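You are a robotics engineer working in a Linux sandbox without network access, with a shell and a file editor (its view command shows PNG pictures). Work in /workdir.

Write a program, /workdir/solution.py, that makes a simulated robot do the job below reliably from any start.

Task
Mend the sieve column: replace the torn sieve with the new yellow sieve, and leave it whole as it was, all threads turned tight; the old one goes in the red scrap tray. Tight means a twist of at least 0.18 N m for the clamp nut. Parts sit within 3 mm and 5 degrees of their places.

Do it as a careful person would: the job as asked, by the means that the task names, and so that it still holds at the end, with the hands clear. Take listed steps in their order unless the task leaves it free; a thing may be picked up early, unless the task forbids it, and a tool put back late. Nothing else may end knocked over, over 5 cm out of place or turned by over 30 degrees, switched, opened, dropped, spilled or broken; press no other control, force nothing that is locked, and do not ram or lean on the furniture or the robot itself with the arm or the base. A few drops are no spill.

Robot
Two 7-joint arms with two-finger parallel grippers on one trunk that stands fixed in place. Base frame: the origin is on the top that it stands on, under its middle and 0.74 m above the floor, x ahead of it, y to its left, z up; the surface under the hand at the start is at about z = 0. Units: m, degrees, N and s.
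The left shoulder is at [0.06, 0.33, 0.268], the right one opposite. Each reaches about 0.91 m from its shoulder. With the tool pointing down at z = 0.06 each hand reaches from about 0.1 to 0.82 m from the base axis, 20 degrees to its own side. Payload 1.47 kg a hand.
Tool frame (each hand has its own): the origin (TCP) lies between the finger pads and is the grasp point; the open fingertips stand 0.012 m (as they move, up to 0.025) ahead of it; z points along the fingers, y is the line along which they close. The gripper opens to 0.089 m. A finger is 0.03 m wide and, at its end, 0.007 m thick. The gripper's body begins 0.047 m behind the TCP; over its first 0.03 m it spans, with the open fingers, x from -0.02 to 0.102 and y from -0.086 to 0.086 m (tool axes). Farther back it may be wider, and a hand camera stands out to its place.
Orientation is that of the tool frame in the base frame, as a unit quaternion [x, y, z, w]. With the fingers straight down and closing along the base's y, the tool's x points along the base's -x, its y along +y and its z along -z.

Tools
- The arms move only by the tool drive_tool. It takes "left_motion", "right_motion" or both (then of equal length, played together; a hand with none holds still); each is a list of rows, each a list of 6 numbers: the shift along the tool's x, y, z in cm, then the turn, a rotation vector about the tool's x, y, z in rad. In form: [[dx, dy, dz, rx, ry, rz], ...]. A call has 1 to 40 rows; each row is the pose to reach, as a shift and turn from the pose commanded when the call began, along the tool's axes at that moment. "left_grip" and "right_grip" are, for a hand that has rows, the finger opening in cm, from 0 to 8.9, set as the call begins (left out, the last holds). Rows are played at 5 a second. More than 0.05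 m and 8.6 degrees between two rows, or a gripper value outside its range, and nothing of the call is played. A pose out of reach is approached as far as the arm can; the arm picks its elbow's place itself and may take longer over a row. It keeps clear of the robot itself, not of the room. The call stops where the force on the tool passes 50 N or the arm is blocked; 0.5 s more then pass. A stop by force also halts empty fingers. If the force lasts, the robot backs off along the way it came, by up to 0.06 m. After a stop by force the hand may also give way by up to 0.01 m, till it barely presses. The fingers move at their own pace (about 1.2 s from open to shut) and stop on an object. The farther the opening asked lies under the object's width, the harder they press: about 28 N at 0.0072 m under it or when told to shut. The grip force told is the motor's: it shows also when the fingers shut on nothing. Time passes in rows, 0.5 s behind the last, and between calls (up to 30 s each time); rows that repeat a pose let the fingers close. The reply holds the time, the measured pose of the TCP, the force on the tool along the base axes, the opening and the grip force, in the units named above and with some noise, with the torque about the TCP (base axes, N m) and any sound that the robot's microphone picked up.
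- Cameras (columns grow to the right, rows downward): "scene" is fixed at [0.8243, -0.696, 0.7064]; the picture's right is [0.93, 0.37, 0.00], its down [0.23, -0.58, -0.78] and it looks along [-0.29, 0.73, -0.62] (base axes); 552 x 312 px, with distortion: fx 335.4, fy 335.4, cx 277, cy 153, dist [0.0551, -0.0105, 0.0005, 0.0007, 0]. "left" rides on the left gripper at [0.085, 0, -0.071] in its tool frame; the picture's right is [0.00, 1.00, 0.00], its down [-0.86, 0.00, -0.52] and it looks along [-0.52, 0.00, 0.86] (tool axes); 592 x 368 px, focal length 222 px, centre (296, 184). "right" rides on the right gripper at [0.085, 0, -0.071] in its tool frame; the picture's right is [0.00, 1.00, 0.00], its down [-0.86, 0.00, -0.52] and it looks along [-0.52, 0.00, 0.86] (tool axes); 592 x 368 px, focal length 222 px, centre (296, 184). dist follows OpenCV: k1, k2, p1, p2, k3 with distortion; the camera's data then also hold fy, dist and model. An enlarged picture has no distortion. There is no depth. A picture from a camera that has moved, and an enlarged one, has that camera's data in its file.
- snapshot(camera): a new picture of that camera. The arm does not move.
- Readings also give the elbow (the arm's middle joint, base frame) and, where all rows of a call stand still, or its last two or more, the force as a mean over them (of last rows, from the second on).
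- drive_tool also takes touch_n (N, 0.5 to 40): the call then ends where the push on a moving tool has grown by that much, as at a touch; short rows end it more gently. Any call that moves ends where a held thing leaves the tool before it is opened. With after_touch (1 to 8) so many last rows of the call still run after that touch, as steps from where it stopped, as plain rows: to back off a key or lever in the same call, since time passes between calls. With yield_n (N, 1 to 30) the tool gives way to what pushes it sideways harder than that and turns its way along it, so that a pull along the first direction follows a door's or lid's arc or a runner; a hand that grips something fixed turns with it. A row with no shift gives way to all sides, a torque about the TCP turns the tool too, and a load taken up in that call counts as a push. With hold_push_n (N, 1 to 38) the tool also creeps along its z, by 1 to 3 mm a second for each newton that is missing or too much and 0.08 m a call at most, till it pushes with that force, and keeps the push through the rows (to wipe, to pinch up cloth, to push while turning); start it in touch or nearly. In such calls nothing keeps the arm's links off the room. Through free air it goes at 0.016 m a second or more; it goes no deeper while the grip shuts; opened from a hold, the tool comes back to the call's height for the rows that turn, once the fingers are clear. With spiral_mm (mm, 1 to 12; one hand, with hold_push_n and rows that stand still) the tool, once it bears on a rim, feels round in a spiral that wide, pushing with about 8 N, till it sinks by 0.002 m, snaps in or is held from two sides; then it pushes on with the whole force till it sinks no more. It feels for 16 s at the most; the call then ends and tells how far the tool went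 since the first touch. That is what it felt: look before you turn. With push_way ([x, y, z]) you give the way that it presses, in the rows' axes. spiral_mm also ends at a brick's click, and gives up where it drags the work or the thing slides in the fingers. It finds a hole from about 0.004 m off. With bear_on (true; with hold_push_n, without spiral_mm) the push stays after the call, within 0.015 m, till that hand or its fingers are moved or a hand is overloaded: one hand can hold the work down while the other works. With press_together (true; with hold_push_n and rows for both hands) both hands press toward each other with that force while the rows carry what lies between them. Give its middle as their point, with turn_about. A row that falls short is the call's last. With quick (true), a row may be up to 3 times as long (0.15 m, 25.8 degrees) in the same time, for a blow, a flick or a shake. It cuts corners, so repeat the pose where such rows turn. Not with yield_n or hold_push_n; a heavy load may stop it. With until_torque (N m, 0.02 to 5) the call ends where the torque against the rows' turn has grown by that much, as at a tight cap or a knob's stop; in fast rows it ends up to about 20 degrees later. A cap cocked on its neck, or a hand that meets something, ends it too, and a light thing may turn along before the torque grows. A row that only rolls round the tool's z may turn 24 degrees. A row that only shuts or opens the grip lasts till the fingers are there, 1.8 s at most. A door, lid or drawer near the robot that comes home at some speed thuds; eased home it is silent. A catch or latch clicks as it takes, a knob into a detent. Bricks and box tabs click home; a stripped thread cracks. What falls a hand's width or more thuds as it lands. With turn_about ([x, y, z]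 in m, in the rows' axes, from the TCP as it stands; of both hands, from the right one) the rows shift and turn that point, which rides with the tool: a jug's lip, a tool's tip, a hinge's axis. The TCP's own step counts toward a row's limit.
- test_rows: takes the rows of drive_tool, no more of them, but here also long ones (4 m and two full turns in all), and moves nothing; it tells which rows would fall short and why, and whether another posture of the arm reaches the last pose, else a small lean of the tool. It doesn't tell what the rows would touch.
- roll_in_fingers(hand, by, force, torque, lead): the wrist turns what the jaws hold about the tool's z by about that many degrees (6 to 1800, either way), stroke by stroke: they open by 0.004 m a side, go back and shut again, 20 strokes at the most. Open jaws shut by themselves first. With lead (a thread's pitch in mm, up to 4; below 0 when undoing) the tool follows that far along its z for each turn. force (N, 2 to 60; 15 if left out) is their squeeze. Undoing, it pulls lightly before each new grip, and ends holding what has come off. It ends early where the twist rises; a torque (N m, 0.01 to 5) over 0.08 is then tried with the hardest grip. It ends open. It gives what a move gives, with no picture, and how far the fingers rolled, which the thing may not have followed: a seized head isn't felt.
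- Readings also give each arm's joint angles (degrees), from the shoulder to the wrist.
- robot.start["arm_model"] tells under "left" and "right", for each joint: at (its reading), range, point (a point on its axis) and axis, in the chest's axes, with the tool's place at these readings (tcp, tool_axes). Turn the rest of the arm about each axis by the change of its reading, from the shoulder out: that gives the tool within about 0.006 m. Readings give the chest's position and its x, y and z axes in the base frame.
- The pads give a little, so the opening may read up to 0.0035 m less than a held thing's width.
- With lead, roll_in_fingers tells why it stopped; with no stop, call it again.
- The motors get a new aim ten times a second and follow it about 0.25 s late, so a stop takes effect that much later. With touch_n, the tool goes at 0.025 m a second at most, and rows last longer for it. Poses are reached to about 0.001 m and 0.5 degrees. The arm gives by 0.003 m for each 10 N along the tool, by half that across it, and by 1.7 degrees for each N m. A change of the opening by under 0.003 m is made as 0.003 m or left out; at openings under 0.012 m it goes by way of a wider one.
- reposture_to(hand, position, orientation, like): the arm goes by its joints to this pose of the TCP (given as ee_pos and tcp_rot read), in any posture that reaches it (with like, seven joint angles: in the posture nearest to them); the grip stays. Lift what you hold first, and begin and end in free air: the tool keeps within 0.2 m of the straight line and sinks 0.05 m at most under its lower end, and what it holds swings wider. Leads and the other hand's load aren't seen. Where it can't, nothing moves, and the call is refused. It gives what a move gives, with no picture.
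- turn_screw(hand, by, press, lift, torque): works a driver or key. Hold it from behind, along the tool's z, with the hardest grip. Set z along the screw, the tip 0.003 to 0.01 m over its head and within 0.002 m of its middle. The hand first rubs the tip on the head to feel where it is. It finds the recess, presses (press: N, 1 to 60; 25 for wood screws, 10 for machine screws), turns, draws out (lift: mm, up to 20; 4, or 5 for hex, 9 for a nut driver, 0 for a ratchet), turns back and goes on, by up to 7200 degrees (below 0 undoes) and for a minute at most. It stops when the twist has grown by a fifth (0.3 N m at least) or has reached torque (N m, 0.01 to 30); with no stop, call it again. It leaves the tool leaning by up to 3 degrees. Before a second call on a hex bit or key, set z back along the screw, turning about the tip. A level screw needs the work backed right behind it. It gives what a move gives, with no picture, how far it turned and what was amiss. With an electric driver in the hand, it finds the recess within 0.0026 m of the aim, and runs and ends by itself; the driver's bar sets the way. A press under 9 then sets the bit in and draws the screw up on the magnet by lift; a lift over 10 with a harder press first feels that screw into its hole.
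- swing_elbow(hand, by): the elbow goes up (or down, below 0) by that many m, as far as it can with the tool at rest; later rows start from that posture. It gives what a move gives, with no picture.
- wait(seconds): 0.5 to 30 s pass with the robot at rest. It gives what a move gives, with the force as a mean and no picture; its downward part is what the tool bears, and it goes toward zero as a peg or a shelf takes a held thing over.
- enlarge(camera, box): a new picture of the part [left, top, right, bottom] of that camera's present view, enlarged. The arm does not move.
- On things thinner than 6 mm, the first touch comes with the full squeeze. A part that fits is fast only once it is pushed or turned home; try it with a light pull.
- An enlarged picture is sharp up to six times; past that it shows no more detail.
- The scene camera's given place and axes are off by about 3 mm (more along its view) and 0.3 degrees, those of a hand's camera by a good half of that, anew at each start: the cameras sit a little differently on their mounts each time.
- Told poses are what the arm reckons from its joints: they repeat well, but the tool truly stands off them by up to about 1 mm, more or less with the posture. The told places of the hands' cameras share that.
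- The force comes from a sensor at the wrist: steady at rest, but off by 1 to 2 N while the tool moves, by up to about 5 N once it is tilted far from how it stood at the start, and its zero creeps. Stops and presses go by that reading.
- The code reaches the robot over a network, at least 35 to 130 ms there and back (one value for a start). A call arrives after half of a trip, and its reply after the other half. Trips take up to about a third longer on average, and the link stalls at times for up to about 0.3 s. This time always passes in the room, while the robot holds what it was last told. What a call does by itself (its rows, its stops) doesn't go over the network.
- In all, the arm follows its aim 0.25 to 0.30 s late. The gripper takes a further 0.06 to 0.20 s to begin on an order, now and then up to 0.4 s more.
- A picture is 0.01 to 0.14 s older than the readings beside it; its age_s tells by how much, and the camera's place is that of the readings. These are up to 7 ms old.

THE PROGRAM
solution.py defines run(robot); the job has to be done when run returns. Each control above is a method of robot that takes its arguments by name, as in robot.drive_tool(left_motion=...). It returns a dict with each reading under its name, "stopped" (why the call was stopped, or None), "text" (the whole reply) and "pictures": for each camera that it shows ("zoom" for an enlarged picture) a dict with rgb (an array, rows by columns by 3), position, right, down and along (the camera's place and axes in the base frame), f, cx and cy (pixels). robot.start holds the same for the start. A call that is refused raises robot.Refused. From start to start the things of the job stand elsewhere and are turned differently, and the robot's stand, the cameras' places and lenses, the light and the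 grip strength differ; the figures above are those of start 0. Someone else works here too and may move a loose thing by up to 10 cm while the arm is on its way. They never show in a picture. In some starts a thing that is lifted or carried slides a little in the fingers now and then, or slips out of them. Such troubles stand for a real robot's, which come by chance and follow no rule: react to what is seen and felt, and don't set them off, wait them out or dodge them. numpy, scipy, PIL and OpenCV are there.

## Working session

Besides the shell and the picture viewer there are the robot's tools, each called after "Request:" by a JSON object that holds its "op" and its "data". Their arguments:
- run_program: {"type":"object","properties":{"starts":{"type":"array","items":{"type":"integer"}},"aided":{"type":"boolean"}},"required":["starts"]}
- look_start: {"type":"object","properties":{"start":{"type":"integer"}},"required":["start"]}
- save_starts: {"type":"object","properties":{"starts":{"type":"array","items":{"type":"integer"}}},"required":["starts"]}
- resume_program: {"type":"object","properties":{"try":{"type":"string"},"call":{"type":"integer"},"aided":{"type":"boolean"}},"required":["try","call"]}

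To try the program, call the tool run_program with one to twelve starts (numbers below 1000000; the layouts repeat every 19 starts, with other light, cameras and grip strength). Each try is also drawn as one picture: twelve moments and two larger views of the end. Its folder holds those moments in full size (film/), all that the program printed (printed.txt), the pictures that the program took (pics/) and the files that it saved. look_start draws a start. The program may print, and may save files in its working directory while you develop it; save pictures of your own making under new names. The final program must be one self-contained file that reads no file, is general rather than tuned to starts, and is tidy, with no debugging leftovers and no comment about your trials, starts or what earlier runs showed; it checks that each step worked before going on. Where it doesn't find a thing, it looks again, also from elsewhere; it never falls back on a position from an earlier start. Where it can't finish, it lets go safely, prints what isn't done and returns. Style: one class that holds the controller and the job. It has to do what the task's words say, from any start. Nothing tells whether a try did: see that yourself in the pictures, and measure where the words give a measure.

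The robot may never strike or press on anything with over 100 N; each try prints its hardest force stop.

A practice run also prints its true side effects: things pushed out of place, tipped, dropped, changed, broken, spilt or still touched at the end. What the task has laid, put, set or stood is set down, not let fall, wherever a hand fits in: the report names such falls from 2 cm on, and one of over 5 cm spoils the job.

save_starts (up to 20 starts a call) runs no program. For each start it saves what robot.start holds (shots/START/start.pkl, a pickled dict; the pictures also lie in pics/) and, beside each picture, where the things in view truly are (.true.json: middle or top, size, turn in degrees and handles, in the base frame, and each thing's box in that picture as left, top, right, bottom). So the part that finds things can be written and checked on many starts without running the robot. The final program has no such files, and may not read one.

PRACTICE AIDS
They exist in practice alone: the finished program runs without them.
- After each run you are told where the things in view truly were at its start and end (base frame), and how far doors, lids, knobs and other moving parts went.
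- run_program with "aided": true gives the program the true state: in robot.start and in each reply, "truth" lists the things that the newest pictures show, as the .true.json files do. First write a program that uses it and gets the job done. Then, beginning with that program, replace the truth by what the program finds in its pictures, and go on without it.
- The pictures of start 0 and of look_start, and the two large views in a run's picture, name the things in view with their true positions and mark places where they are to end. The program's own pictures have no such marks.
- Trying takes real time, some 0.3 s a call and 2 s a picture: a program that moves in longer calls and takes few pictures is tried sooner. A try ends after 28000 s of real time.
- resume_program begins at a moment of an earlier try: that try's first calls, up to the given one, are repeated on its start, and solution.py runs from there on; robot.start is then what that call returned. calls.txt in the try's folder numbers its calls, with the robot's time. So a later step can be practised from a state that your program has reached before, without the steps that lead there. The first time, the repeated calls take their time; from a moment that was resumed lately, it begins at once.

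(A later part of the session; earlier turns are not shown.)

View /workdir/v/m1.png

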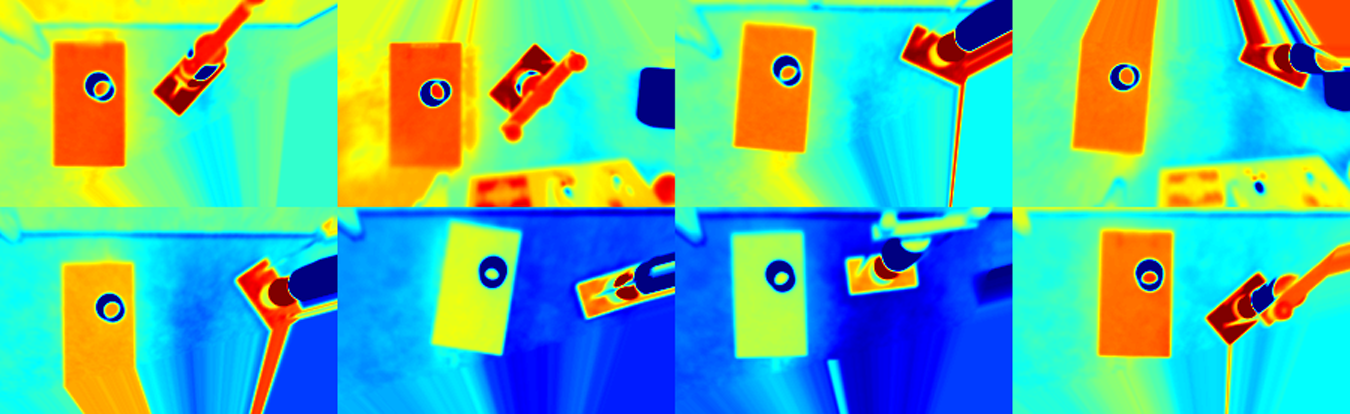

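```bash
cd /workdir && wc -l p1.py p2.py p9.py && cat p1.py
```

```text
  449 p1.py
  826 p2.py
   70 p9.py
 1345 total
"""Mends the sieve column: takes the clamp apart, swaps the torn sieve, builds it up again."""
from collections import namedtuple
from itertools import product
from types import SimpleNamespace

import cv2
import numpy as np
from scipy import ndimage
from scipy.spatial.transform import Rotation

norm = np.linalg.norm
UP = np.array([0., 0., 1.])
FINEST = .0009                             # the last search width of an edge fit
MOUNT_ERROR = [.002] * 3 + [.004] * 3      # how far a hand camera may sit off its told pose


# ---------------------------------------------------------------- poses (4 x 4 matrices)

def pose(position=(0, 0, 0), yaw=0.):
    T = np.eye(4)
    T[:3, :3] = Rotation.from_euler('z', yaw, degrees=True).as_matrix()
    T[:3, 3] = position
    return T


def turned(axis, degrees):
    T = np.eye(4)
    T[:3, :3] = Rotation.from_rotvec(np.radians(degrees) * np.array(axis, float)).as_matrix()
    return T


def small_move(d):
    """The pose of a shift d[:3] and a rotation vector d[3:]."""
    T = np.eye(4)
    T[:3, :3] = cv2.Rodrigues(np.array(d[3:6], float))[0]
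    T[:3, 3] = d[:3]
    return T


def shifted(T, by):
    moved = T.copy()
    moved[:3, 3] += by
    return moved


def inverse(T):
    inv = np.eye(4)
    inv[:3, :3] = T[:3, :3].T
    inv[:3, 3] = -T[:3, :3].T @ T[:3, 3]
    return inv


def apply(T, points):
    return np.asarray(points) @ T[:3, :3].T + T[:3, 3]


def heading(v):
    return np.degrees(np.arctan2(v[1], v[0]))


def wrap(degrees, period=360.):
    return (degrees + period / 2) % period - period / 2


def tilt(T):
    return np.degrees(np.arccos(np.clip(T[2, 2], -1, 1)))


def angle_between(A, B):
    return np.degrees(np.arccos(np.clip((np.trace(A[:3, :3].T @ B[:3, :3]) - 1) / 2, -1, 1)))


def swing(a, b):
    """The rotation vector of the shortest turn from direction a to direction b."""
    axis = np.cross(a, b)
    return axis / (norm(axis) + 1e-12) * np.arctan2(norm(axis), a @ b)


def levelled(T, up=UP):
    """The pose turned the shortest way till its z points up."""
    return shifted(small_move(np.r_[0, 0, 0, swing(T[:3, 2], up)]) @ shifted(T, -T[:3, 3]), T[:3, 3])


def pointing_down(position, yaw, lean=(0, 0, 0)):
    """A tool pose whose camera looks toward `yaw`, leaned by a rotation vector."""
    return shifted(small_move(np.r_[0, 0, 0, lean]) @ pose(yaw=yaw) @ np.diag([-1., 1, -1, 1]), position)


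def tool_yaw(T):
    return heading(-levelled(T, -UP)[:3, 0])


# ---------------------------------------------------------------- shapes (lists of solids)

Solid = namedtuple('Solid', 'centre half bore')


def box(x, y, z):
    low, high = np.array([x, y, z], float).T
    return Solid((low + high) / 2, (high - low) / 2, None)


def tube(radius, low, high, bore=0., x=0.):
    return Solid(np.array([x, 0., (low + high) / 2]), np.array([radius, radius, (high - low) / 2]), bore)


def ring(radius, z, x=0.):
    """A circular edge with no body."""
    return tube(radius, z, z, radius, x)


def moved(shape, by):
    return [s._replace(centre=s.centre + by) for s in shape]


def skin(shape, spacing=.006):
    """Points all over the shape, for clearance checks."""
    return np.vstack([outline([s], s.centre + (1, 0, 0), spacing)[0] for s in shape])


def gripper(opening):
    """The hand in the tool frame: the two fingers first, then the body, the camera and the wrist."""
    tip = fingertip(opening)
    half = opening / 2
    fingers = [box((-.016, .016), sorted((side * half, side * (half + thick))), (tip - back, tip - front))
               for thick, front, back in ((.007, 0, .016), (.013, .016, .055)) for side in (-1, 1)]
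    links = [box((-.016, .016), sorted((side * half, side * (half + .042))), (-.075, tip - .05))
             for side in (-1, 1)]
    return fingers + links + [box((-.02, .02), (-.05, .05), (-.08, -.047)),
                              box((-.06, .04), (-.045, .045), (-.25, -.08)),
                              box((.068, .105), (-.021, .021), (-.105, -.058)),
                              box((.04, .09), (-.021, .021), (-.14, -.085))]


def fingertip(opening):
    """How far the fingertips stand ahead of the TCP."""
    return float(np.interp(opening, (.028, .045, .06, .075, .089), (.025, .024, .021, .017, .012)))


def chord(p, d, radius):
    """Where the rays p + t d enter and leave an endless cylinder about z."""
    a = np.maximum((d[:, :2] ** 2).sum(1), 1e-12)
    b = (p[:, :2] * d[:, :2]).sum(1) / a
    square = b * b - ((p[:, :2] ** 2).sum(1) - radius ** 2) / a
    root = np.where(square > 0, np.sqrt(np.abs(square)), -1e3)
    return -b - root, -b + root


def hidden(shape, points, eye, grow):
    """Which points the shape, grown by so much, hides from the eye."""
    d = eye - points
    d[np.abs(d) < 1e-9] = 1e-9
    hit = np.zeros(len(points), bool)
    for s in shape:
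        half = s.half + grow
        if s.half[2] == 0 or half.min() <= 0:
            continue
        p = points - s.centre
        t0, t1 = (-half - p) / d, (half - p) / d
        near, far = np.minimum(t0, t1).max(1).clip(0), np.maximum(t0, t1).min(1).clip(max=1)
        if s.bore is not None:
            enter, leave = chord(p, d, half[0])
            near, far = np.maximum(near, enter), np.minimum(far, leave)
        if s.bore:
            enter, leave = chord(p, d, s.bore - grow)
            far = np.where((enter <= near) & (leave >= far), -1, far)
        hit |= near < far
    return hit


def distance(shape, points):
    """The distance of each point from the shape, below zero inside it."""
    best = np.full(len(points), np.inf)
    for s in shape:
        p = np.abs(points - s.centre)
        if s.bore is None:
            q = p - s.half
        else:
            r = np.hypot(p[:, 0], p[:, 1])
            q = np.c_[np.maximum(r - s.half[0], s.bore - r if s.bore else -1), p[:, 2] - s.half[2]]
        best = np.minimum(best, norm(q.clip(0), axis=1) + q.max(1).clip(max=0))
    return best


def outline(shape, eye, spacing=.002):
    """Points on the shape's edges and on its contours as seen from the eye, with their tangents."""
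    points, tangents = [], []

    def line(a, b):
        n = int(np.clip(norm(b - a) / spacing, 2, 60))
        points.append(a + np.outer((np.arange(n) + .5) / n, b - a))
        tangents.append(np.tile((b - a) / norm(b - a), (n, 1)))

    for s in shape:
        if s.bore is None:
            for along, u, v in product(range(3), (-1, 1), (-1, 1)):
                line(*(s.centre + s.half * np.roll((end, u, v), along) for end in (-1, 1)))
            continue
        for r, z in product(sorted({s.half[0], s.bore} - {0}), sorted({-s.half[2], s.half[2]})):
            a = np.linspace(0, 2 * np.pi, int(np.clip(2 * np.pi * r / spacing, 20, 90)), endpoint=False)
            points.append(s.centre + np.c_[r * np.cos(a), r * np.sin(a), np.full(len(a), z)])
            tangents.append(np.c_[-np.sin(a), np.cos(a), 0 * a])
        to_eye = (eye - s.centre)[:2]
        if s.half[2] > 0 and norm(to_eye) > s.half[0]:
            for a in np.arctan2(to_eye[1], to_eye[0]) + np.arccos(s.half[0] / norm(to_eye)) * np.array([-1, 1]):
                side = s.centre + s.half[0] * np.array([np.cos(a), np.sin(a), 0])
                line(side - s.half[2] * UP, side + s.half[2] * UP)
    return np.vstack(points), np.vstack(tangents)


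ROD = .066          # half the distance between the rods
ROD_TIP = .183
BASE = [box((-.09, .09), (-.048, .048), (0, .01)), tube(.035, .01, .014)] \
    + [tube(.03, z, z + .024) for z in (.02, .044)] + [tube(.03, .068, .092, .0284)] \
    + [s for x in (-ROD, ROD) for s in (tube(.0034, .016, .152, x=x), tube(.008, .152, .159, x=x),
                                        tube(.004, .159, .1813, x=x), ring(.003, ROD_TIP, x))]
SIEVE = [tube(.03, .0062, .03, .0284), tube(.026, 0, .0062, .0244)]
COVER = [tube(.028, 0, .005), tube(.0298, .005, .0085), tube(.013, .0085, .022), ring(.012, .023)]
BAR = [box((-.0818, .0818), (-.0119, .0119), (0, .01))] \
    + [ring(.0056, z, x) for x in (-ROD, ROD) for z in (0, .01)]
NUT = [tube(.008, 0, .009), tube(.0138, .009, .02), ring(.0131, .021), ring(.0042, .021), ring(.0042, 0)]
TRAY = [box((-.07, .07), y, (0, .03)) for y in ((-.07, -.066), (.066, .07))] \
    + [box(x, (-.07, .07), (0, .03)) for x in ((-.07, -.066), (.066, .07))]


# ---------------------------------------------------------------- pictures

def make_view(picture, camera, mount, blockers):
    """A picture with its camera model; blockers are the (shape, pose) pairs that may hide things in it."""
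    told = np.eye(4)
    u, _, vt = np.linalg.svd(np.array([picture['right'], picture['down'], picture['along']], float).T)
    told[:3, :3], told[:3, 3] = u @ vt, picture['position']
    rgb = np.asarray(picture['rgb'], np.float32)
    return SimpleNamespace(
        camera=camera, told=told, T=told @ small_move(mount), blockers=blockers, rgb=rgb, blurs={}, masks={}, open=None,
        f=np.array([picture['f'], picture.get('fy', picture['f'])]), dist=picture.get('dist'),
        centre=np.array([picture['cx'], picture['cy']]) - .5, size=np.array(rgb.shape[1::-1]))


def to_pixels(view, local):
    """Pixel places of points given in the camera's frame."""
    xy = local[..., :2] / np.maximum(local[..., 2:], 1e-3)
    if view.dist is not None:
        k1, k2, p1, p2, k3 = view.dist
        x, y = np.moveaxis(xy.clip(-1.3, 1.3), -1, 0)
        r = x * x + y * y
        radial = 1 + r * (k1 + r * (k2 + r * k3))
        xy = np.stack([x * radial + 2 * p1 * x * y + p2 * (r + 2 * x * x),
                       y * radial + 2 * p2 * x * y + p1 * (r + 2 * y * y)], -1)
    return xy * view.f + view.centre


def project(view, points):
    return to_pixels(view, apply(inverse(view.T), points))


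def in_sight(view, points, pixels, border=2):
    seen = ((pixels > border) & (pixels < view.size - 1 - border)).all(-1)
    for shape, T in view.blockers:
        back = inverse(T)
        seen[seen] = ~hidden(shape, apply(back, points[seen]), apply(back, view.T[:3, 3]), .001)
    return seen


def lookup(image, pixels):
    """The image's values at these pixel places, interpolated."""
    flat = pixels.reshape(-1, 2).clip(-1e4, 1e4).astype(np.float32)
    grid = np.pad(flat, ((0, -len(flat) % 1024 or 1024), (0, 0))).reshape(-1, 1024, 2)
    values = cv2.remap(image, grid, None, cv2.INTER_LINEAR, borderMode=cv2.BORDER_REPLICATE)
    return values.reshape(grid.size // 2, -1)[:len(flat)].reshape(pixels.shape[:-1] + image.shape[2:])


def blurred(view, pixels):
    """The picture on a logarithmic scale, which brings out dark edges, blurred by about so much."""
    level = max(0, round(np.log2(pixels / .6)))
    if level not in view.blurs:
        view.blurs[level] = cv2.GaussianBlur(np.log(view.rgb + 30), (0, 0), .6 * 2 ** level)
    return view.blurs[level]


def visible_edges(view, shape, T, spacing=.002):
    """The shape's edge points that the view shows: in its own frame, as pixels, and their normals."""
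    eye = apply(inverse(T), view.T[:3, 3])
    points, tangents = outline(shape, eye, spacing)
    world = apply(T, points)
    pixels = project(view, world)
    along = project(view, apply(T, points + 1e-4 * tangents)) - pixels
    along /= norm(along, axis=1, keepdims=True) + 1e-12
    seen = in_sight(view, world, pixels) & ~hidden(shape, points, eye, -.0002)
    return points[seen], pixels[seen], np.c_[-along[:, 1], along[:, 0]][seen]


def match_edges(view, shape, T, reach):
    """Looks up to `reach` metres across each edge of the shape for the picture's edge there."""
    points, pixels, normals = visible_edges(view, shape, T)
    if len(points) < 4:
        return None
    scale = view.f[0] / apply(inverse(view.T) @ T, points)[:, 2]
    step = np.maximum(reach * scale / 8, .35)
    across = np.outer(step, np.arange(-9, 10))[:, :, None, None] * normals[:, None, None]
    sideways = np.outer(np.maximum(step, .8), (-1.5, 0, 1.5))[:, None, :, None] * normals[:, None, None, ::-1] * (1, -1)
    profile = lookup(blurred(view, .7 * np.median(step)), pixels[:, None, None] + across + sideways).mean(2)
    contrast = np.sqrt(((profile[:, 2:] - profile[:, :-2]) ** 2).mean(2)) / np.minimum(step, 1)[:, None]
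    before, middle, after = contrast[:, :-2], contrast[:, 1:-1], contrast[:, 2:]
    offsets = np.arange(-7, 8)
    merit = ((middle >= before) & (middle > after)) * middle / (middle + .15) * np.exp(-offsets ** 2 / 50)
    pick = np.arange(len(points)), merit.argmax(1)
    fine = (after - before)[pick] / (2 * (2 * middle - before - after)[pick] + 1e-9)
    offset = (offsets[pick[1]] + fine.clip(-.5, .5)) * step
    strength = np.clip((middle[pick] * (merit[pick] > 0) - .03) / .09, 0, 1)
    return SimpleNamespace(view=view, points=points, normals=normals, found=pixels + offset[:, None] * normals,
                           strength=strength, scale=scale, off=np.abs(offset))


def fit(views, shape, T, freedom, reach=.004, mount=None, pivot=None):
    """Moves the shape till its edges lie on those of the pictures.

    `freedom` tells how far it may be off along and about the axes of `pivot` (m, rad), by default the base
    axes at the shape. With `mount`, the error of the camera's mount is fitted too. Returns the pose, the share
    of the edges that were found, and the mount.
    """
    spread = np.r_[freedom, MOUNT_ERROR if mount is not None else np.zeros(6)]
    free = np.flatnonzero(spread)
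    state = np.r_[np.zeros(6), mount if mount is not None else np.zeros(6)]
    pivot = pose(T[:3, 3]) if pivot is None else pivot

    def placed(x):
        return pivot @ small_move(x) @ inverse(pivot) @ T

    def misses(x, matches):
        at = placed(x)
        cameras = (m.view.T if mount is None else m.view.told @ small_move(x[6:]) for m in matches)
        return np.concatenate([((to_pixels(m.view, apply(inverse(camera) @ at, m.points)) - m.found)
                                * m.normals).sum(1) for m, camera in zip(matches, cameras)])

    reaches = [reach] + [reach * .6 ** i for i in range(12) if reach * .6 ** i > FINEST] + [FINEST] * 2
    for now in reaches:
        matches = [m for m in (match_edges(v, shape, placed(state), now) for v in views) if m]
        if not matches:
            return T, 0., mount
        strength, scale = (np.concatenate([getattr(m, key) for m in matches]) for key in ('strength', 'scale'))
        noise = np.hypot(.3, scale * now / 6)
        miss = misses(state, matches) / noise
        slopes = np.array([(misses(state + 1e-6 * np.eye(12)[i], matches) / noise - miss) / 1e-6 for i in free]).T
        change = np.zeros(len(free))
        for _ in range(5):
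            weight = .2 * strength / (1 + (miss + slopes @ change) ** 2 / 2)
            change = -np.linalg.solve((slopes.T * weight) @ slopes + np.diag(spread[free] ** -2.),
                                      (slopes.T * weight) @ miss + state[free] / spread[free] ** 2)
        state[free] += change
        if mount is not None:
            for view in views:
                view.T = view.told @ small_move(state[6:])
    close = np.abs(misses(state, matches)) < np.hypot(.9, scale * .0005)
    return placed(state), float((strength * close).sum() / (len(close) + 4)), state[6:]


def edge_support(view, shape, T, shifts, blur):
    """How well the picture's edges, give or take `blur` metres, bear the shape out at each shift from T."""
    bare = SimpleNamespace(**{**vars(view), 'blockers': []})
    points, _, normals = visible_edges(bare, shape, T, .006)
    if len(points) < 10:
        return np.zeros(len(shifts))
    every = len(points) // 70 + 1
    world, normals = apply(T, points[::every]), normals[::every]
    span = max(1., blur * view.f[0] / norm(T[:3, 3] - view.T[:3, 3]))
    pixels = project(view, world + shifts[:, None])
    image = blurred(view, .7 * span)
    across, along = (norm(lookup(image, pixels + span * n) - lookup(image, pixels - span * n), axis=-1)
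                     for n in (normals, normals[:, ::-1] * (1, -1)))
    support = np.clip(across - 1.5 * along - .03, 0, None)
    return (support / (support + .12) * (lookup(open_pixels(view), pixels) > .5)).mean(1)


def open_pixels(view):
    """The picture's mask of what no known thing covers."""
    if view.open is None:
        view.open = np.ones(view.size[::-1], np.float32)
        for shape, T in view.blockers:
            for s in shape:
                local = apply(inverse(view.T) @ T, skin([s._replace(half=s.half + .001)], .01))
                if (local[:, 2] > .01).sum() > 3:
                    corners = to_pixels(view, local[local[:, 2] > .01]).clip(-3000, 3000).astype(np.int32)
                    cv2.fillConvexPoly(view.open, cv2.convexHull(corners), 0)
        view.open[[0, -1]] = view.open[:, [0, -1]] = 0
    return view.open


def colour_mask(view, colour):
    if colour not in view.masks:
        r, g, b = np.moveaxis(cv2.GaussianBlur(view.rgb, (0, 0), .8) + 6, 2, 0)
        view.masks[colour] = {'red': (r > 1.7 * g) & (r > 1.7 * b),
                              'yellow': (np.minimum(r, g) > 1.9 * b) & (r < 1.45 * g) & (g < 1.25 * r),
                              'green': (g > 1.4 * r) & (g > 1.15 * b),
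                              'blue': (b > 1.6 * r) & (b > 1.15 * g)}[colour].astype(np.float32)
        view.masks[colour][[0, -1]] = view.masks[colour][:, [0, -1]] = 0
    return view.masks[colour]


def colour_share(view, colour, points):
    """The share of the points (last axis but one) that show the colour."""
    return lookup(colour_mask(view, colour), project(view, points)).mean(-1)


def grid(x, y, step):
    """Points on the table between these limits, as an array of rows (x) by columns (y) by 3."""
    return np.stack(np.meshgrid(np.arange(*x, step), np.arange(*y, step), [0.], indexing='ij'), -1)[:, :, 0]


def circle(radius, z, count=12):
    a = np.linspace(0, 2 * np.pi, count, endpoint=False)
    return np.c_[radius * np.cos(a), radius * np.sin(a), np.full(count, z)]


def column_chance(view, places):
    """How much each place looks like the foot of the column, by the colours of its bands."""
    toward = (view.T[:3, 3] - places) * (1, 1, 0)
    toward /= norm(toward, axis=-1, keepdims=True)
    wall = np.stack([places + .03 * apply(pose(yaw=a), toward) for a in (-55, -25, 0, 25, 55)], -2)
    shares = [colour_share(view, colour, wall + z * UP)
              for colour, z in (('blue', .056), ('green', .08), ('yellow', .104), ('red', .128))]
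    return np.mean(shares, 0) * (np.minimum(shares[0], shares[1]) > .05)


def patch_chance(view, colour, places, inner, outer, z):
    """How much each place looks like the middle of a patch of that colour and size."""
    inside = np.vstack([circle(inner * share, z) for share in (.5, 1)])
    return (colour_share(view, colour, places[..., None, :] + inside)
            - colour_share(view, colour, places[..., None, :] + circle(outer, z, 24)))


def label_votes(view, T):
    """For each degree round a sieve's wall: above zero where the view shows the label, below where it shows paint."""
    eye = apply(inverse(T), view.T[:3, 3])
    wall = apply(T, np.stack([circle(.0301, z, 360) for z in (.027, .0125, .0145, .0195, .0215)]))
    pixels = project(view, wall)
    rgb = lookup(cv2.GaussianBlur(view.rgb, (0, 0), 1), pixels)
    paint = 1 - rgb.min(-1) / (rgb.max(-1) + 5)
    seen = in_sight(view, wall, pixels).all(0) & (np.abs(wrap(np.arange(360) - heading(eye))) < 48)
    return seen * (paint[0] > .25) * (np.clip(1 - paint[1:].mean(0) / paint[0], .2, .8) - .5) / .3


def plain_ground(view, places):
    """Which of the places on the table the view shows with nothing on or before them."""
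    image = blurred(view, 1.2)
    slope = np.sqrt(sum((cv2.Sobel(image, -1, *way) ** 2).mean(2) for way in ((1, 0), (0, 1)))) / 8
    plain = cv2.erode(((slope < .016) & (open_pixels(view) > .5)).astype(np.uint8), np.ones((3, 3)))
    seen = (lookup(plain.astype(np.float32), project(view, places)) > .5) & (norm(places - view.T[:3, 3], axis=-1) < .62)
    return ndimage.binary_erosion(seen, iterations=2)
```

```bash
cd /workdir && head -c 29000 p2.py
```

```text
# ---------------------------------------------------------------- the robot and the job

SHOULDERS = {'left': np.array([.06, .33, .268]), 'right': np.array([.06, -.33, .268])}
REST = {'left': np.array([.33, .42, .34]), 'right': np.array([.33, -.42, .34])}
WINDING = (30, 330)     # the tool's yaw against the arm's bearing, as far as the wrist turns
PITCH = .00125          # of the rods' thread
THREAD = .0084          # how far a nut rises till it is free
TORQUE = .45            # the twist that the nuts are tightened with
CELL = .004
TABLE = grid((.1, .8), (-.64, .64), CELL)


def make_thing(name, shape, T=None, **more):
    return SimpleNamespace(name=name, shape=shape, skin=skin(shape), T=T, lost=T is None, **more)


def make_part(name, kind, seat, shape=None, colour=None):
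    """A loose part. It is gripped `width` wide, with the fingertips `tip` above its foot; on its way down to
    its `seat` (in the clamp's frame) it meets the clamp `entry` above it and comes to rest `rest` above it."""
    own, width, tip, entry, rest = {'nut': (NUT, .0276, .003, .014, .008),
                                    'bar': (BAR, .0238, .002, .024, 0),
                                    'cover': (COVER, .026, .0105, .005, 0),
                                    'sieve': (SIEVE, .06, .0085, .006, 0)}[kind]
    return make_thing(name, shape or own, kind=kind, width=width, tip=tip, entry=entry, rest=rest, colour=colour,
                      seat=pose(seat), seated=False, screwed=kind == 'nut', label_known=False)


class SieveJob:
    """Drives the robot, one hand at a time, and keeps track of where the things are.

    A step that doesn't go as it should raises RuntimeError; the hand then lets go, looks again and retries.
    """

    def __init__(self, robot):
        self.robot = robot
        self.reading = robot.start
        self.hand = 'left'
        self.aims = {hand: self.tool(hand) for hand in SHOULDERS}
        self.lenses = {hand: make_view(robot.start['pictures'][hand], hand, np.zeros(6), []) for hand in SHOULDERS}
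        self.cameras = {hand: inverse(self.aims[hand]) @ lens.told for hand, lens in self.lenses.items()}
        self.mounts = {}
        self.load = self.hold = None
        self.table = np.zeros(TABLE.shape[:2], bool)
        self.ground = self.table.copy()
        self.tall_distance = np.ones(self.table.shape, np.float32)

        self.clamp = make_thing('clamp', BASE)
        self.tray = make_thing('scrap tray', TRAY)
        self.nuts = [make_part('clamp nut', 'nut', (x, 0, .169)) for x in (-ROD, ROD)]
        self.bar = make_part('clamp bar', 'bar', (0, 0, .159))
        self.red = make_part('red sieve', 'sieve', (0, 0, .11), SIEVE + moved(COVER, .025 * UP), 'red')
        self.torn = make_part('torn sieve', 'sieve', (0, 0, .086), colour='yellow')
        self.new = make_part('yellow sieve', 'sieve', (0, 0, .086), colour='yellow')
        self.parts = [self.new, self.torn, self.red, self.bar] + self.nuts

    # ------------------------------------------------------------ readings and calls

    def call(self, control, **arguments):
        try:
            self.reading = getattr(self.robot, control)(**arguments)
        except self.robot.Refused as refusal:
            raise RuntimeError(f'{control} was refused: {refusal}')
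        if self.load:
            self.load.T = self.tool() @ self.hold
        return self.reading['stopped'] or ''

    def tool(self, hand=None):
        hand = hand or self.hand
        T = pose(self.reading[f'{hand}_ee_pos'])
        T[:3, :3] = Rotation.from_quat(self.reading[f'{hand}_tcp_rot']).as_matrix()
        return T

    def opening(self, hand=None):
        return self.reading[f'{hand or self.hand}_opening']

    @property
    def aim(self):
        """The pose that the working hand was last told."""
        return self.aims[self.hand]

    @aim.setter
    def aim(self, T):
        self.aims[self.hand] = T

    def things(self, *but):
        return [t for t in [self.clamp, self.tray] + self.parts if not t.lost and not any(t is b for b in but)]

    # ------------------------------------------------------------ reach and clearance

    def bearing(self, position, hand=None):
        return heading(position - SHOULDERS[hand or self.hand])

    def winding(self, T):
        return (tool_yaw(T) - self.bearing(T[:3, 3])) % 360

    def reach_left(self, T, hand=None):
        """How much farther the arm could stretch at this tool pose."""
        arm = T[:3, 3] - .247 * T[:3, 2] - SHOULDERS[hand or self.hand]
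        along = arm @ T[:3, 2]
        return .645 - np.hypot(along, norm(arm - along * T[:3, 2]) - .076)

    def reachable(self, T):
        return self.reach_left(T) > 0 and WINDING[0] <= self.winding(T) <= WINDING[1]

    def spare_reach(self, hand, *positions):
        return min(self.reach_left(pointing_down(p, 0), hand) for p in positions)

    def clearance(self, poses, opening, but=None, hold=None):
        """The least gap between the hand at these poses, with `but` held at `hold`, and the other things."""
        shape = gripper(opening)
        points = skin(shape, .009)
        if hold is not None:
            points = np.vstack([points, apply(hold, but.skin)])
        world = np.vstack([apply(T, points) for T in poses])
        if world[:, 2].min() < -.001:
            return -.1
        low = world[world[:, 2] < .28]
        gap = .006 + .2 * lookup(self.tall_distance, (low[:, 1::-1] - TABLE[0, 0, 1::-1]) / CELL).min(initial=1)
        for thing in self.things(but):
            local = apply(inverse(thing.T), world)
            near = local[((local > thing.skin.min(0) - .03) & (local < thing.skin.max(0) + .03)).all(1)]
            gap = min(gap, distance(thing.shape, near).min(initial=1))
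            outer = apply(thing.T, thing.skin)
            seen = np.vstack([apply(inverse(T), outer) for T in poses])
            gap = min(gap, distance(shape, seen[(seen[:, 2] < .05) & (np.abs(seen[:, :2]) < .13).all(1)]).min(initial=1))
        return gap

    @staticmethod
    def cheapest(options, gap_of, least=.001):
        """Of (cost, option) pairs, the option that is best once a narrow gap is added to its cost."""
        best, best_cost = None, np.inf
        for cost, option in sorted(options, key=lambda pair: pair[0])[:400]:
            if cost >= best_cost:
                break
            gap = gap_of(option)
            cost += 60 * max(0, .012 - gap)
            if gap > least and cost < best_cost:
                best, best_cost = option, cost
        return best

    # ------------------------------------------------------------ moving

    def line(self, start, goal, step=.04):
        """Tool poses from start to goal; the wrist takes the way round that it has room for."""
        windings = self.winding(start), self.winding(goal)
        turn = windings[1] - windings[0] + wrap(self.bearing(goal[:3, 3]) - self.bearing(start[:3, 3]))
        if abs(wrap(turn)) < 10:
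            turn = wrap(turn)
        first, last = (np.r_[T[:3, 3], swing(-UP, T[:3, 2])] for T in (start, goal))
        angle = np.hypot(turn, np.degrees(norm(last[3:] - first[3:])))
        count = int(max(norm(last[:3] - first[:3]) / step, angle / 8)) + 1
        yaw = tool_yaw(start)
        return [pointing_down((first + share * (last - first))[:3], yaw + share * turn,
                              (first + share * (last - first))[3:]) for share in np.arange(1, count + 1) / count]

    def rows(self, path):
        rows, turn = [], np.zeros(3)
        for T in path:
            step = inverse(self.aim) @ T
            vector = Rotation.from_matrix(step[:3, :3]).as_rotvec()
            turn = vector * (1 - 2 * np.pi / norm(vector)) if norm(vector - turn) > np.pi else vector
            rows.append(np.r_[100 * step[:3, 3], turn].round(6).tolist())
        return {f'{self.hand}_motion': rows}

    def drive(self, path, grip=None, **options):
        """Plays the poses. Returns whether a touch or a twist that was asked for ended the move."""
        if grip is not None:
            options[f'{self.hand}_grip'] = 100 * grip
        for first in range(0, len(path), 40):
            stretch = path[first:first + 40]
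            stopped = self.call('drive_tool', **self.rows(stretch), **options)
            if not stopped:
                self.aim = stretch[-1]
            elif "row's line" in stopped:
                way = stretch[-1][:3, 3] - self.aim[:3, 3]
                self.aim = shifted(self.aim, way * (way @ (self.tool() - self.aim)[:3, 3]) / (way @ way + 1e-12))
                return True
            else:
                self.aim = self.tool()
                if 'torque grew' in stopped:
                    return True
                if 'left the tool' in stopped and self.load:
                    self.lose_load()
                raise RuntimeError(stopped)
        return False

    def glide(self, goal, step=.02, touch=None):
        """Moves straight; with `touch`, only till the push has grown by so much."""
        return self.drive(self.line(self.aim, goal, step), **({'touch_n': touch} if touch else {}))

    def roll(self, degrees, advance=0., grip=None, **options):
        """Sets the fingers, then turns about the tool's z and advances along it."""
        count = int(abs(degrees) / 23.9) + 1
        path = [self.aim @ pose(advance * share * UP, degrees * share) for share in np.arange(1, count + 1) / count]
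        return self.drive([self.aim] * (5 if grip is not None else 0) + path, grip, **options)

    def set_fingers(self, opening):
        self.drive([self.aim] * 5, opening)

    def route(self, start, goal, opening, part=None, hold=None):
        """The corners of a way up, across and down, no higher than the things on it ask for."""
        def gap_of(corners):
            across = corners[:1] + self.line(*corners, .01)
            if min(self.reach_left(T) for T in across) < -.012:
                return -1
            return self.clearance(across, opening, part, hold) - .004

        lowest = min(start[2, 3], goal[2, 3])
        corners = self.cheapest([(height - lowest, [shifted(T, max(0, height - T[2, 3]) * UP) for T in (start, goal)])
                                 for height in np.arange(lowest, max(lowest + .01, .38), .02)], gap_of, -.02)
        if corners is None:
            raise RuntimeError('there is no clear way for the hand')
        return [start] + corners + [goal]

    def along(self, corners, step):
        return [T for a, b in zip(corners, corners[1:]) if np.abs(a - b).max() > 1e-6 for T in self.line(a, b, step)]

    def travel(self, goal, opening=None):
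        corners = self.route(self.aim, goal, max(self.opening(), opening or 0), self.load, self.hold)
        self.drive(self.along(corners, .025 if self.load else .04) + [goal], opening)
        for _ in range(2):
            if norm((self.tool() - goal)[:3, 3]) < .0018 and angle_between(self.tool(), goal) < .7:
                return
            self.aim = self.tool()
            self.drive(self.line(self.aim, goal) + [goal])
        if norm((self.tool() - goal)[:3, 3]) > .006:
            raise RuntimeError('the hand fell short of its goal')

    def withdraw(self):
        side = 1 if self.hand == 'left' else -1
        if norm(self.aim[:3, 3] - REST[self.hand]) > .01:
            winding = np.clip(self.winding(self.aim), 180 - side * 60 - 80, 180 - side * 60 + 80)
            self.travel(pointing_down(REST[self.hand], self.bearing(REST[self.hand]) + winding))

    def use(self, hand):
        if hand != self.hand:
            self.withdraw()
            self.hand = hand

    # ------------------------------------------------------------ looking

    def view_of(self, picture, camera):
        hands = [(gripper(self.opening(hand))[:7 if hand == camera else None], self.tool(hand)) for hand in SHOULDERS]
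        return make_view(picture, camera, self.mounts.get(camera, np.zeros(6)), hands)

    def snapshot(self, camera=None):
        camera = camera or self.hand
        return self.view_of(self.robot.snapshot(camera=camera)['pictures'][camera], camera)

    def close_ups(self, points, radius):
        """Enlarged pictures by the working hand of those of the points that it has in view."""
        lens, views = self.lenses[self.hand], []
        for local in apply(inverse(self.tool() @ self.cameras[self.hand]), points):
            centre = to_pixels(lens, local)
            if local[2] < .02 or (centre < 0).any() or (centre > lens.size).any():
                continue
            half = np.clip(radius * lens.f[0] * norm(local) / local[2] ** 2, 31, lens.size[1] / 2) * lens.size / lens.size[1]
            centre = centre.clip(half, lens.size - half)
            box_ = np.r_[centre - half, centre + half].round().astype(int).tolist()
            views.append(self.view_of(self.robot.enlarge(camera=self.hand, box=box_)['pictures']['zoom'], self.hand))
        return views

    def past(self, views, *seen):
        """The views, knowing that all things but these may stand in the way."""
        others = [(thing.shape, thing.T) for thing in self.things(*seen)]
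        return [SimpleNamespace(**{**vars(view), 'blockers': view.blockers + others, 'open': None}) for view in views]

    def pictures_of(self, part):
        if part.kind == 'bar':
            return [self.snapshot()] + self.close_ups(apply(part.T, [(-ROD, 0, .01), (ROD, 0, .01)]), .022)
        low, high = part.skin.min(0), part.skin.max(0)
        return self.close_ups(apply(part.T, [(low + high) / 2]), .012 + high[0])

    def pictures_of_clamp(self):
        return [self.snapshot()] + self.close_ups(apply(self.clamp.T, [(-ROD, 0, .175), (ROD, 0, .175)]), .022)

    def hover_over(self, position, yaws=None, but=None):
        """Brings the camera over a point, with the fingers clear of everything."""
        yaws = tool_yaw(self.aim) + np.arange(0, 360, 15) if yaws is None else yaws
        poses = [pointing_down(position + rise * UP, yaw) for yaw in yaws for rise in (.04, .06, .09, .13, .18, .24)]
        options = [(abs(self.winding(T) - self.winding(self.aim)) / 500 + T[2, 3] + abs(T[2, 3] - self.aim[2, 3]) / 2, T)
                   for T in poses if self.reachable(T)]
        goal = self.cheapest(options, lambda T: self.clearance([T], self.opening(), but))
        if goal is None:
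            raise RuntimeError('the camera finds no place to look from')
        self.travel(goal)

    # ------------------------------------------------------------ finding the things

    def place_clamp(self, T):
        for part in self.parts:
            if part.seated:
                part.T = T @ inverse(self.clamp.T) @ part.T
        self.clamp.T, self.clamp.lost = T, False

    def assembly(self):
        """The clamp with what sits on it: as one shape, and as a list of things."""
        seated = [part for part in self.parts if part.seated]
        shapes = [moved(part.shape, (inverse(self.clamp.T) @ part.T)[:3, 3]) for part in seated]
        return sum(shapes, BASE), [self.clamp] + seated

    @staticmethod
    def best_turn(views, shape, position, yaws, radius):
        """The pose near a position at which the pictures' edges bear the shape out best."""
        shifts = grid((-radius, radius + 1e-6), (-radius, radius + 1e-6), .004).reshape(-1, 3)
        support = np.array([sum(edge_support(view, shape, pose(position, yaw), shifts, .004) for view in views)
                            for yaw in yaws])
        yaw, shift = np.unravel_index(support.argmax(), support.shape)
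        return pose(position + shifts[shift], yaws[yaw])

    @staticmethod
    def likeliest(chance, least):
        return TABLE.reshape(-1, 3)[chance.argmax()] if chance.max() > least else None

    def find_clamp(self, views):
        place = self.likeliest(sum(column_chance(view, TABLE) for view in views), .3)
        if place is None:
            return False
        shape, members = self.assembly()
        views = self.past(views, *members)
        T = self.best_turn(views, shape, place, heading(self.clamp.T[:3, 0]) + np.arange(-90, 90, 4), .012)
        T, quality, _ = fit([v for v in views if v.camera != 'scene'], shape, T, [.01, .01, 0, 0, 0, .1], .006)
        if quality > .35:
            self.place_clamp(T)
        return quality > .35

    def find_tray(self, views):
        views = self.past(views, self.tray)
        place = self.likeliest(sum(patch_chance(view, 'red', TABLE, .055, .11, .02) for view in views), .6)
        if place is None:
            return False
        T = self.best_turn(views, TRAY, place, np.arange(0, 90, 5), .024)
        self.tray.T, self.tray.lost = fit(views, TRAY, T, [.01, .01, 0, 0, 0, .1], .006)[0], False
        return True

    def find_new_sieve(self, views):
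        place = self.likeliest(sum(patch_chance(view, 'yellow', TABLE, .027, .05, .025)
                                   * (lookup(open_pixels(view), project(view, TABLE + .02 * UP)) > .5)
                                   for view in self.past(views, self.new)), .4)
        if place is not None:
            self.new.T, self.new.lost = pose(place + .004 * UP), False
        return place is not None

    def map_ground(self, views):
        """Marks the bare table round the clamp, all level ground, and what stands between that and the robot."""
        flat = TABLE.reshape(-1, 3)
        gaps = {thing.name: distance(thing.shape, apply(inverse(thing.T), flat + .008 * UP)).reshape(self.table.shape)
                for thing in (self.clamp, self.tray, self.new)}
        for view in self.past(views):
            patches = ndimage.label(plain_ground(view, TABLE))[0]
            for known, seeds in ((self.table, gaps[self.clamp.name] < .04), (self.ground, gaps[self.new.name] < .05)):
                votes = np.bincount(patches[seeds | known], minlength=patches.max() + 1)
                known |= (patches > 0) & (votes[patches] > 60)
        self.ground |= self.table | (np.minimum(gaps[self.clamp.name], gaps[self.new.name]) < .03) \
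            | (gaps[self.tray.name] < .03) | (norm(TABLE - self.tray.T[:3, 3], axis=-1) < .07)
        before_ground = np.logical_or.accumulate(self.ground[::-1])[::-1]
        tall = ndimage.binary_opening(before_ground & ~self.ground, iterations=7)
        self.tall_distance = (CELL * (ndimage.distance_transform_edt(~tall) - ndimage.distance_transform_edt(tall))
                              ).astype(np.float32)

    def survey(self):
        """Finds the column, the tray and the new sieve, and maps the table."""
        self.clamp.T = pose(yaw=90)
        for part in self.parts[1:]:
            part.T, part.seated, part.label_known = self.clamp.T @ part.seat, True, True
        views = [self.view_of(picture, camera) for camera, picture in self.robot.start['pictures'].items()]
        for stations in ([(.47, .24, 40), (.5, .16, 200)], [(.55, .1, 100), (.45, .4, 280)]):
            for self.hand, side in (('right', -1), ('left', 1)):
                for x, y, winding in stations:
                    position = np.array([x, side * y, .32])
                    self.travel(pointing_down(position, self.bearing(position) + side * winding), .06)
                    views.append(self.snapshot())
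                self.withdraw()
            views.append(self.snapshot('scene'))
            if self.find_clamp(views):
                for part in self.parts[1:]:
                    part.lost = False
                if self.find_tray(views) and self.find_new_sieve(views):
                    self.map_ground([view for view in views if view.camera != 'scene'])
                    return
        raise RuntimeError('the column, the tray or the new sieve is not to be seen')

    def calibrate(self):
        """Looks at the clamp from both sides, which tells how the hand's camera really sits."""
        for _ in range(2):
            shape, members = self.assembly()
            top = self.clamp.T[:3, 3] + .2 * UP
            sides = [heading(self.clamp.T[:3, 0]) + side for side in (90, -90)]
            ahead = abs(wrap(sides[0] - self.bearing(top), 180))
            sides = [yaw + max(0, WINDING[0] + 5 - ahead) * np.sign(wrap(sides[0] - self.bearing(top), 180)) for yaw in sides]
            views = []
            for yaw in sorted(sides, key=lambda yaw: abs((yaw - self.bearing(top)) % 360 - self.winding(self.aim))):
                self.hover_over(top, [yaw])
                views += self.pictures_of_clamp()
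            views = self.past(views, *members)
            T, quality, mount = fit(views, shape, self.clamp.T, [.01, .01, 0, 0, 0, .05], .008, np.zeros(6))
            if quality > .55:
                if not self.mounts:
                    T = self.facing_front(views, T)
                self.mounts[self.hand] = mount
                self.place_clamp(T)
                return
            self.find_clamp([self.snapshot(), self.snapshot('scene')])
        raise RuntimeError('the clamp is not where it seemed to be')

    @staticmethod
    def facing_front(views, T):
        """The clamp's pose turned so that the sieves' labels face its -y."""
        votes = sum(label_votes(view, T @ pose(z * UP)) for view in views for z in (.038, .062, .11))
        return T if votes[250:290].sum() >= votes[70:110].sum() else T @ pose(yaw=180)

    def measure_clamp(self):
        for _ in range(2):
            views = self.pictures_of_clamp()
            T, quality, _ = fit(self.past(views, self.clamp), BASE, self.clamp.T, [.004, .004, 0, 0, 0, .03])
            if quality > .5:
                self.place_clamp(T)
                return
            if not self.find_clamp([views[0], self.snapshot('scene')]):
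                break
        raise RuntimeError('the clamp is not where it was')

    def measure(self, part, reach=.006):
        """Fits the part's pose to new pictures. Returns whether it is there."""
        views = self.past(self.pictures_of(part), part)
        spin = .1 if part.kind == 'bar' or tilt(part.T) > 5 else 0
        T, quality, _ = fit(views, part.shape, part.T, [.01, .01, .004, .05, .05, spin], reach)
        if quality < .5:
            return False
        if tilt(T) < 3.5:
            T = fit(views, part.shape, levelled(T), [.002, .002, .002, 0, 0, spin], .001)[0]
        part.T, part.lost = T, False
        self.judge_seat(part)
        return True

    def judge_seat(self, part):
        local = inverse(self.clamp.T @ part.seat) @ part.T
        part.seated = bool(norm(local[:2, 3]) < .003 and -.002 < local[2, 3] < part.rest + .0025 and tilt(local) < 4
                           and (part.kind != 'bar' or abs(wrap(heading(local[:3, 0]), 180)) < 2))

    def measure_hold(self):
        """Sees how the load sits in the fingers."""
        part = self.load
        views = self.past(self.pictures_of(part), part)
        T, quality, _ = fit(views, part.shape, part.T, [.003, .0005, .004, .005, .05, .005], .005, pivot=self.tool())
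        if quality < .45:
            T, quality = max((fit(views, part.shape, self.tool() @ pose(sunk * UP) @ turned((0, 1, 0), pitch) @ self.hold,
                                  [.004, .0005, .005, .01, .15, .01], .005, pivot=self.tool())[:2]
                              for sunk in (0, .006, .012, .018) for pitch in (-24, -12, 0, 12, 24)), key=lambda r: r[1])
        if quality < .4:
            if self.opening() < .004:
                self.lose_load()
            raise RuntimeError(f'the {part.name} does not sit in the fingers as it should')
        part.T, self.hold = T, inverse(self.tool()) @ T

    def read_label(self, part):
        """Turns the sieve's pose so that its label faces -y."""
        votes = np.zeros(360)
        window = np.abs(wrap(np.arange(360) - np.arange(360)[:, None])) <= 31
        top = part.T[:3, 3] + part.skin[:, 2].max() * UP
        facing = heading(part.T[:3, 1]) if part.label_known else tool_yaw(self.aim)
        for turn in (0, 120, 240, 60, 180, 300):
            for _ in range(2):
                self.hover_over(top, [self.nearest_yaw(top, facing + turn)])
                if not self.measure(part):
                    raise RuntimeError(f'the {part.name} has moved')
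                votes += label_votes(self.past(self.pictures_of(part), part)[0], part.T)
                label = (window @ votes).argmax()
                if (window @ votes)[label] > 40:
                    part.T, part.label_known = part.T @ pose(yaw=label + 90), True
                    return
                if (window @ votes)[label] < 8:
                    break
                facing, turn = heading(part.T[:3, 0]) + label + 180, 0
        part.label_known = True

    def nearest_yaw(self, position, yaw):
        """The yaw nearest to this one that the wrist can take there."""
        bearing = self.bearing(position)
        return bearing + np.clip((yaw - bearing) % 360, WINDING[0] + 1, WINDING[1] - 1)

    def locate(self, part):
        """Looks at the part where it should be, and searches for it if it isn't there."""
        if not part.lost:
            top = apply(part.T, part.skin)[:, 2].max() * UP + part.T[:3, 3] * (1, 1, 0)
            if norm((self.aim[:3, 3] - top)[:2]) > .015 or not .02 < self.aim[2, 3] - top[2] < .14:
                self.hover_over(top)
            if part.seated:
                self.measure_clamp()
            if self.measure(part):
                return
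        part.lost, part.seated, part.label_known = True, False, False
        self.search(part)

    def search(self, part):
        raise RuntimeError(f'the {part.name} is not to be found')

    # ------------------------------------------------------------ planning

    def grasps(self, part):
        """Tool poses that hold an upright part."""
        position = apply(part.T, (part.tip + fingertip(part.width)) * UP)
        if part.kind == 'bar':
            yaws = heading(part.T[:3, 0]) + np.array([0, 180])
        else:
            yaws = heading(self.clamp.T[:3, 0]) + np.arange(0, 360, 15)
        return [pointing_down(position, yaw) for yaw in yaws]

    def free_spots(self, part, near, hands):
        """Poses for the part on the bare table, in reach of these hands, the best first."""
        bare = self.table.copy()
        for thing in self.things(part):
            corners = (apply(thing.T, thing.skin)[:, 1::-1] - TABLE[0, 0, 1::-1]) / CELL
            bare &= cv2.fillConvexPoly(np.ones(bare.shape, np.uint8), cv2.convexHull(corners.astype(np.int32)), 0) > 0
        room = (CELL * ndimage.distance_transform_edt(bare)).astype(np.float32)
        places = TABLE[::3, ::3][room[::3, ::3] > .02]
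        places = places[[min(self.spare_reach(hand, p + .12 * UP) for hand in hands) > .02 for p in places]]
        radius, spots = part.skin[:, 1].max(), []
        for yaw in range(0, 180, 15) if part.kind == 'bar' else [0]:
            spine = apply(pose(yaw=yaw), np.outer(np.linspace(-1, 1, 9), (part.skin[:, 0].max() - radius, 0, 0)))
            gaps = lookup(room, ((places[:, None] + spine)[..., 1::-1] - TABLE[0, 0, 1::-1]) / CELL).min(1) - radius
            tall = lookup(self.tall_distance, (places[:, 1::-1] - TABLE[0, 0, 1::-1]) / CELL)
            costs = norm((places - near)[:, :2], axis=1) + 5 * (.04 - gaps).clip(0) + 2 * (.1 - tall).clip(0)
            spots += [(cost, pose(place, yaw)) for cost, place, gap in zip(costs, places, gaps) if gap > .008]
        chosen = []
        for _, T in sorted(spots, key=lambda pair: pair[0]):
            if all(norm((T - other)[:3, 3]) > .03 for other in chosen):
                chosen.append(T)
            if len(chosen) == 4:
                break
        return chosen

    def spins(self, part, T):
        """The poses at T that do equally well for the part."""
        return [T @ pose(yaw=yaw) for yaw in range(0, 360, 180 if part.kind == 'bar' else 15)]

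    def plan(self, part, goals):
        """Chooses a grasp and one of the goals, the earlier the better, so that the hand has room at both."""
        options, gaps = [], {}
        for index, grasp in enumerate(self.grasps(part)):
            if not self.reachable(grasp):
                continue
            for rank, goal in goals:
                there = goal @ inverse(part.T) @ grasp
                if self.reachable(there):
                    turns = abs(self.winding(grasp) - self.winding(self.aim)) + 2 * abs(self.winding(there) - self.winding(grasp))
                    options.append((.05 * rank + turns / 1500, (index, grasp, there, goal)))

        def gap_at(T):
            key = T.round(4).tobytes()
            if key not in gaps:
                gaps[key] = self.clearance([shifted(T, rise * UP) for rise in (0, .02, .05)], part.width + .018, part)
            return gaps[key]

        choice = self.cheapest(options, lambda option: min(gap_at(option[1]), gap_at(option[2])), 0)
        if choice is None:
            raise RuntimeError(f'the hand has no room to move the {part.name}')
        return choice[1], choice[3]

    # --------------------
```

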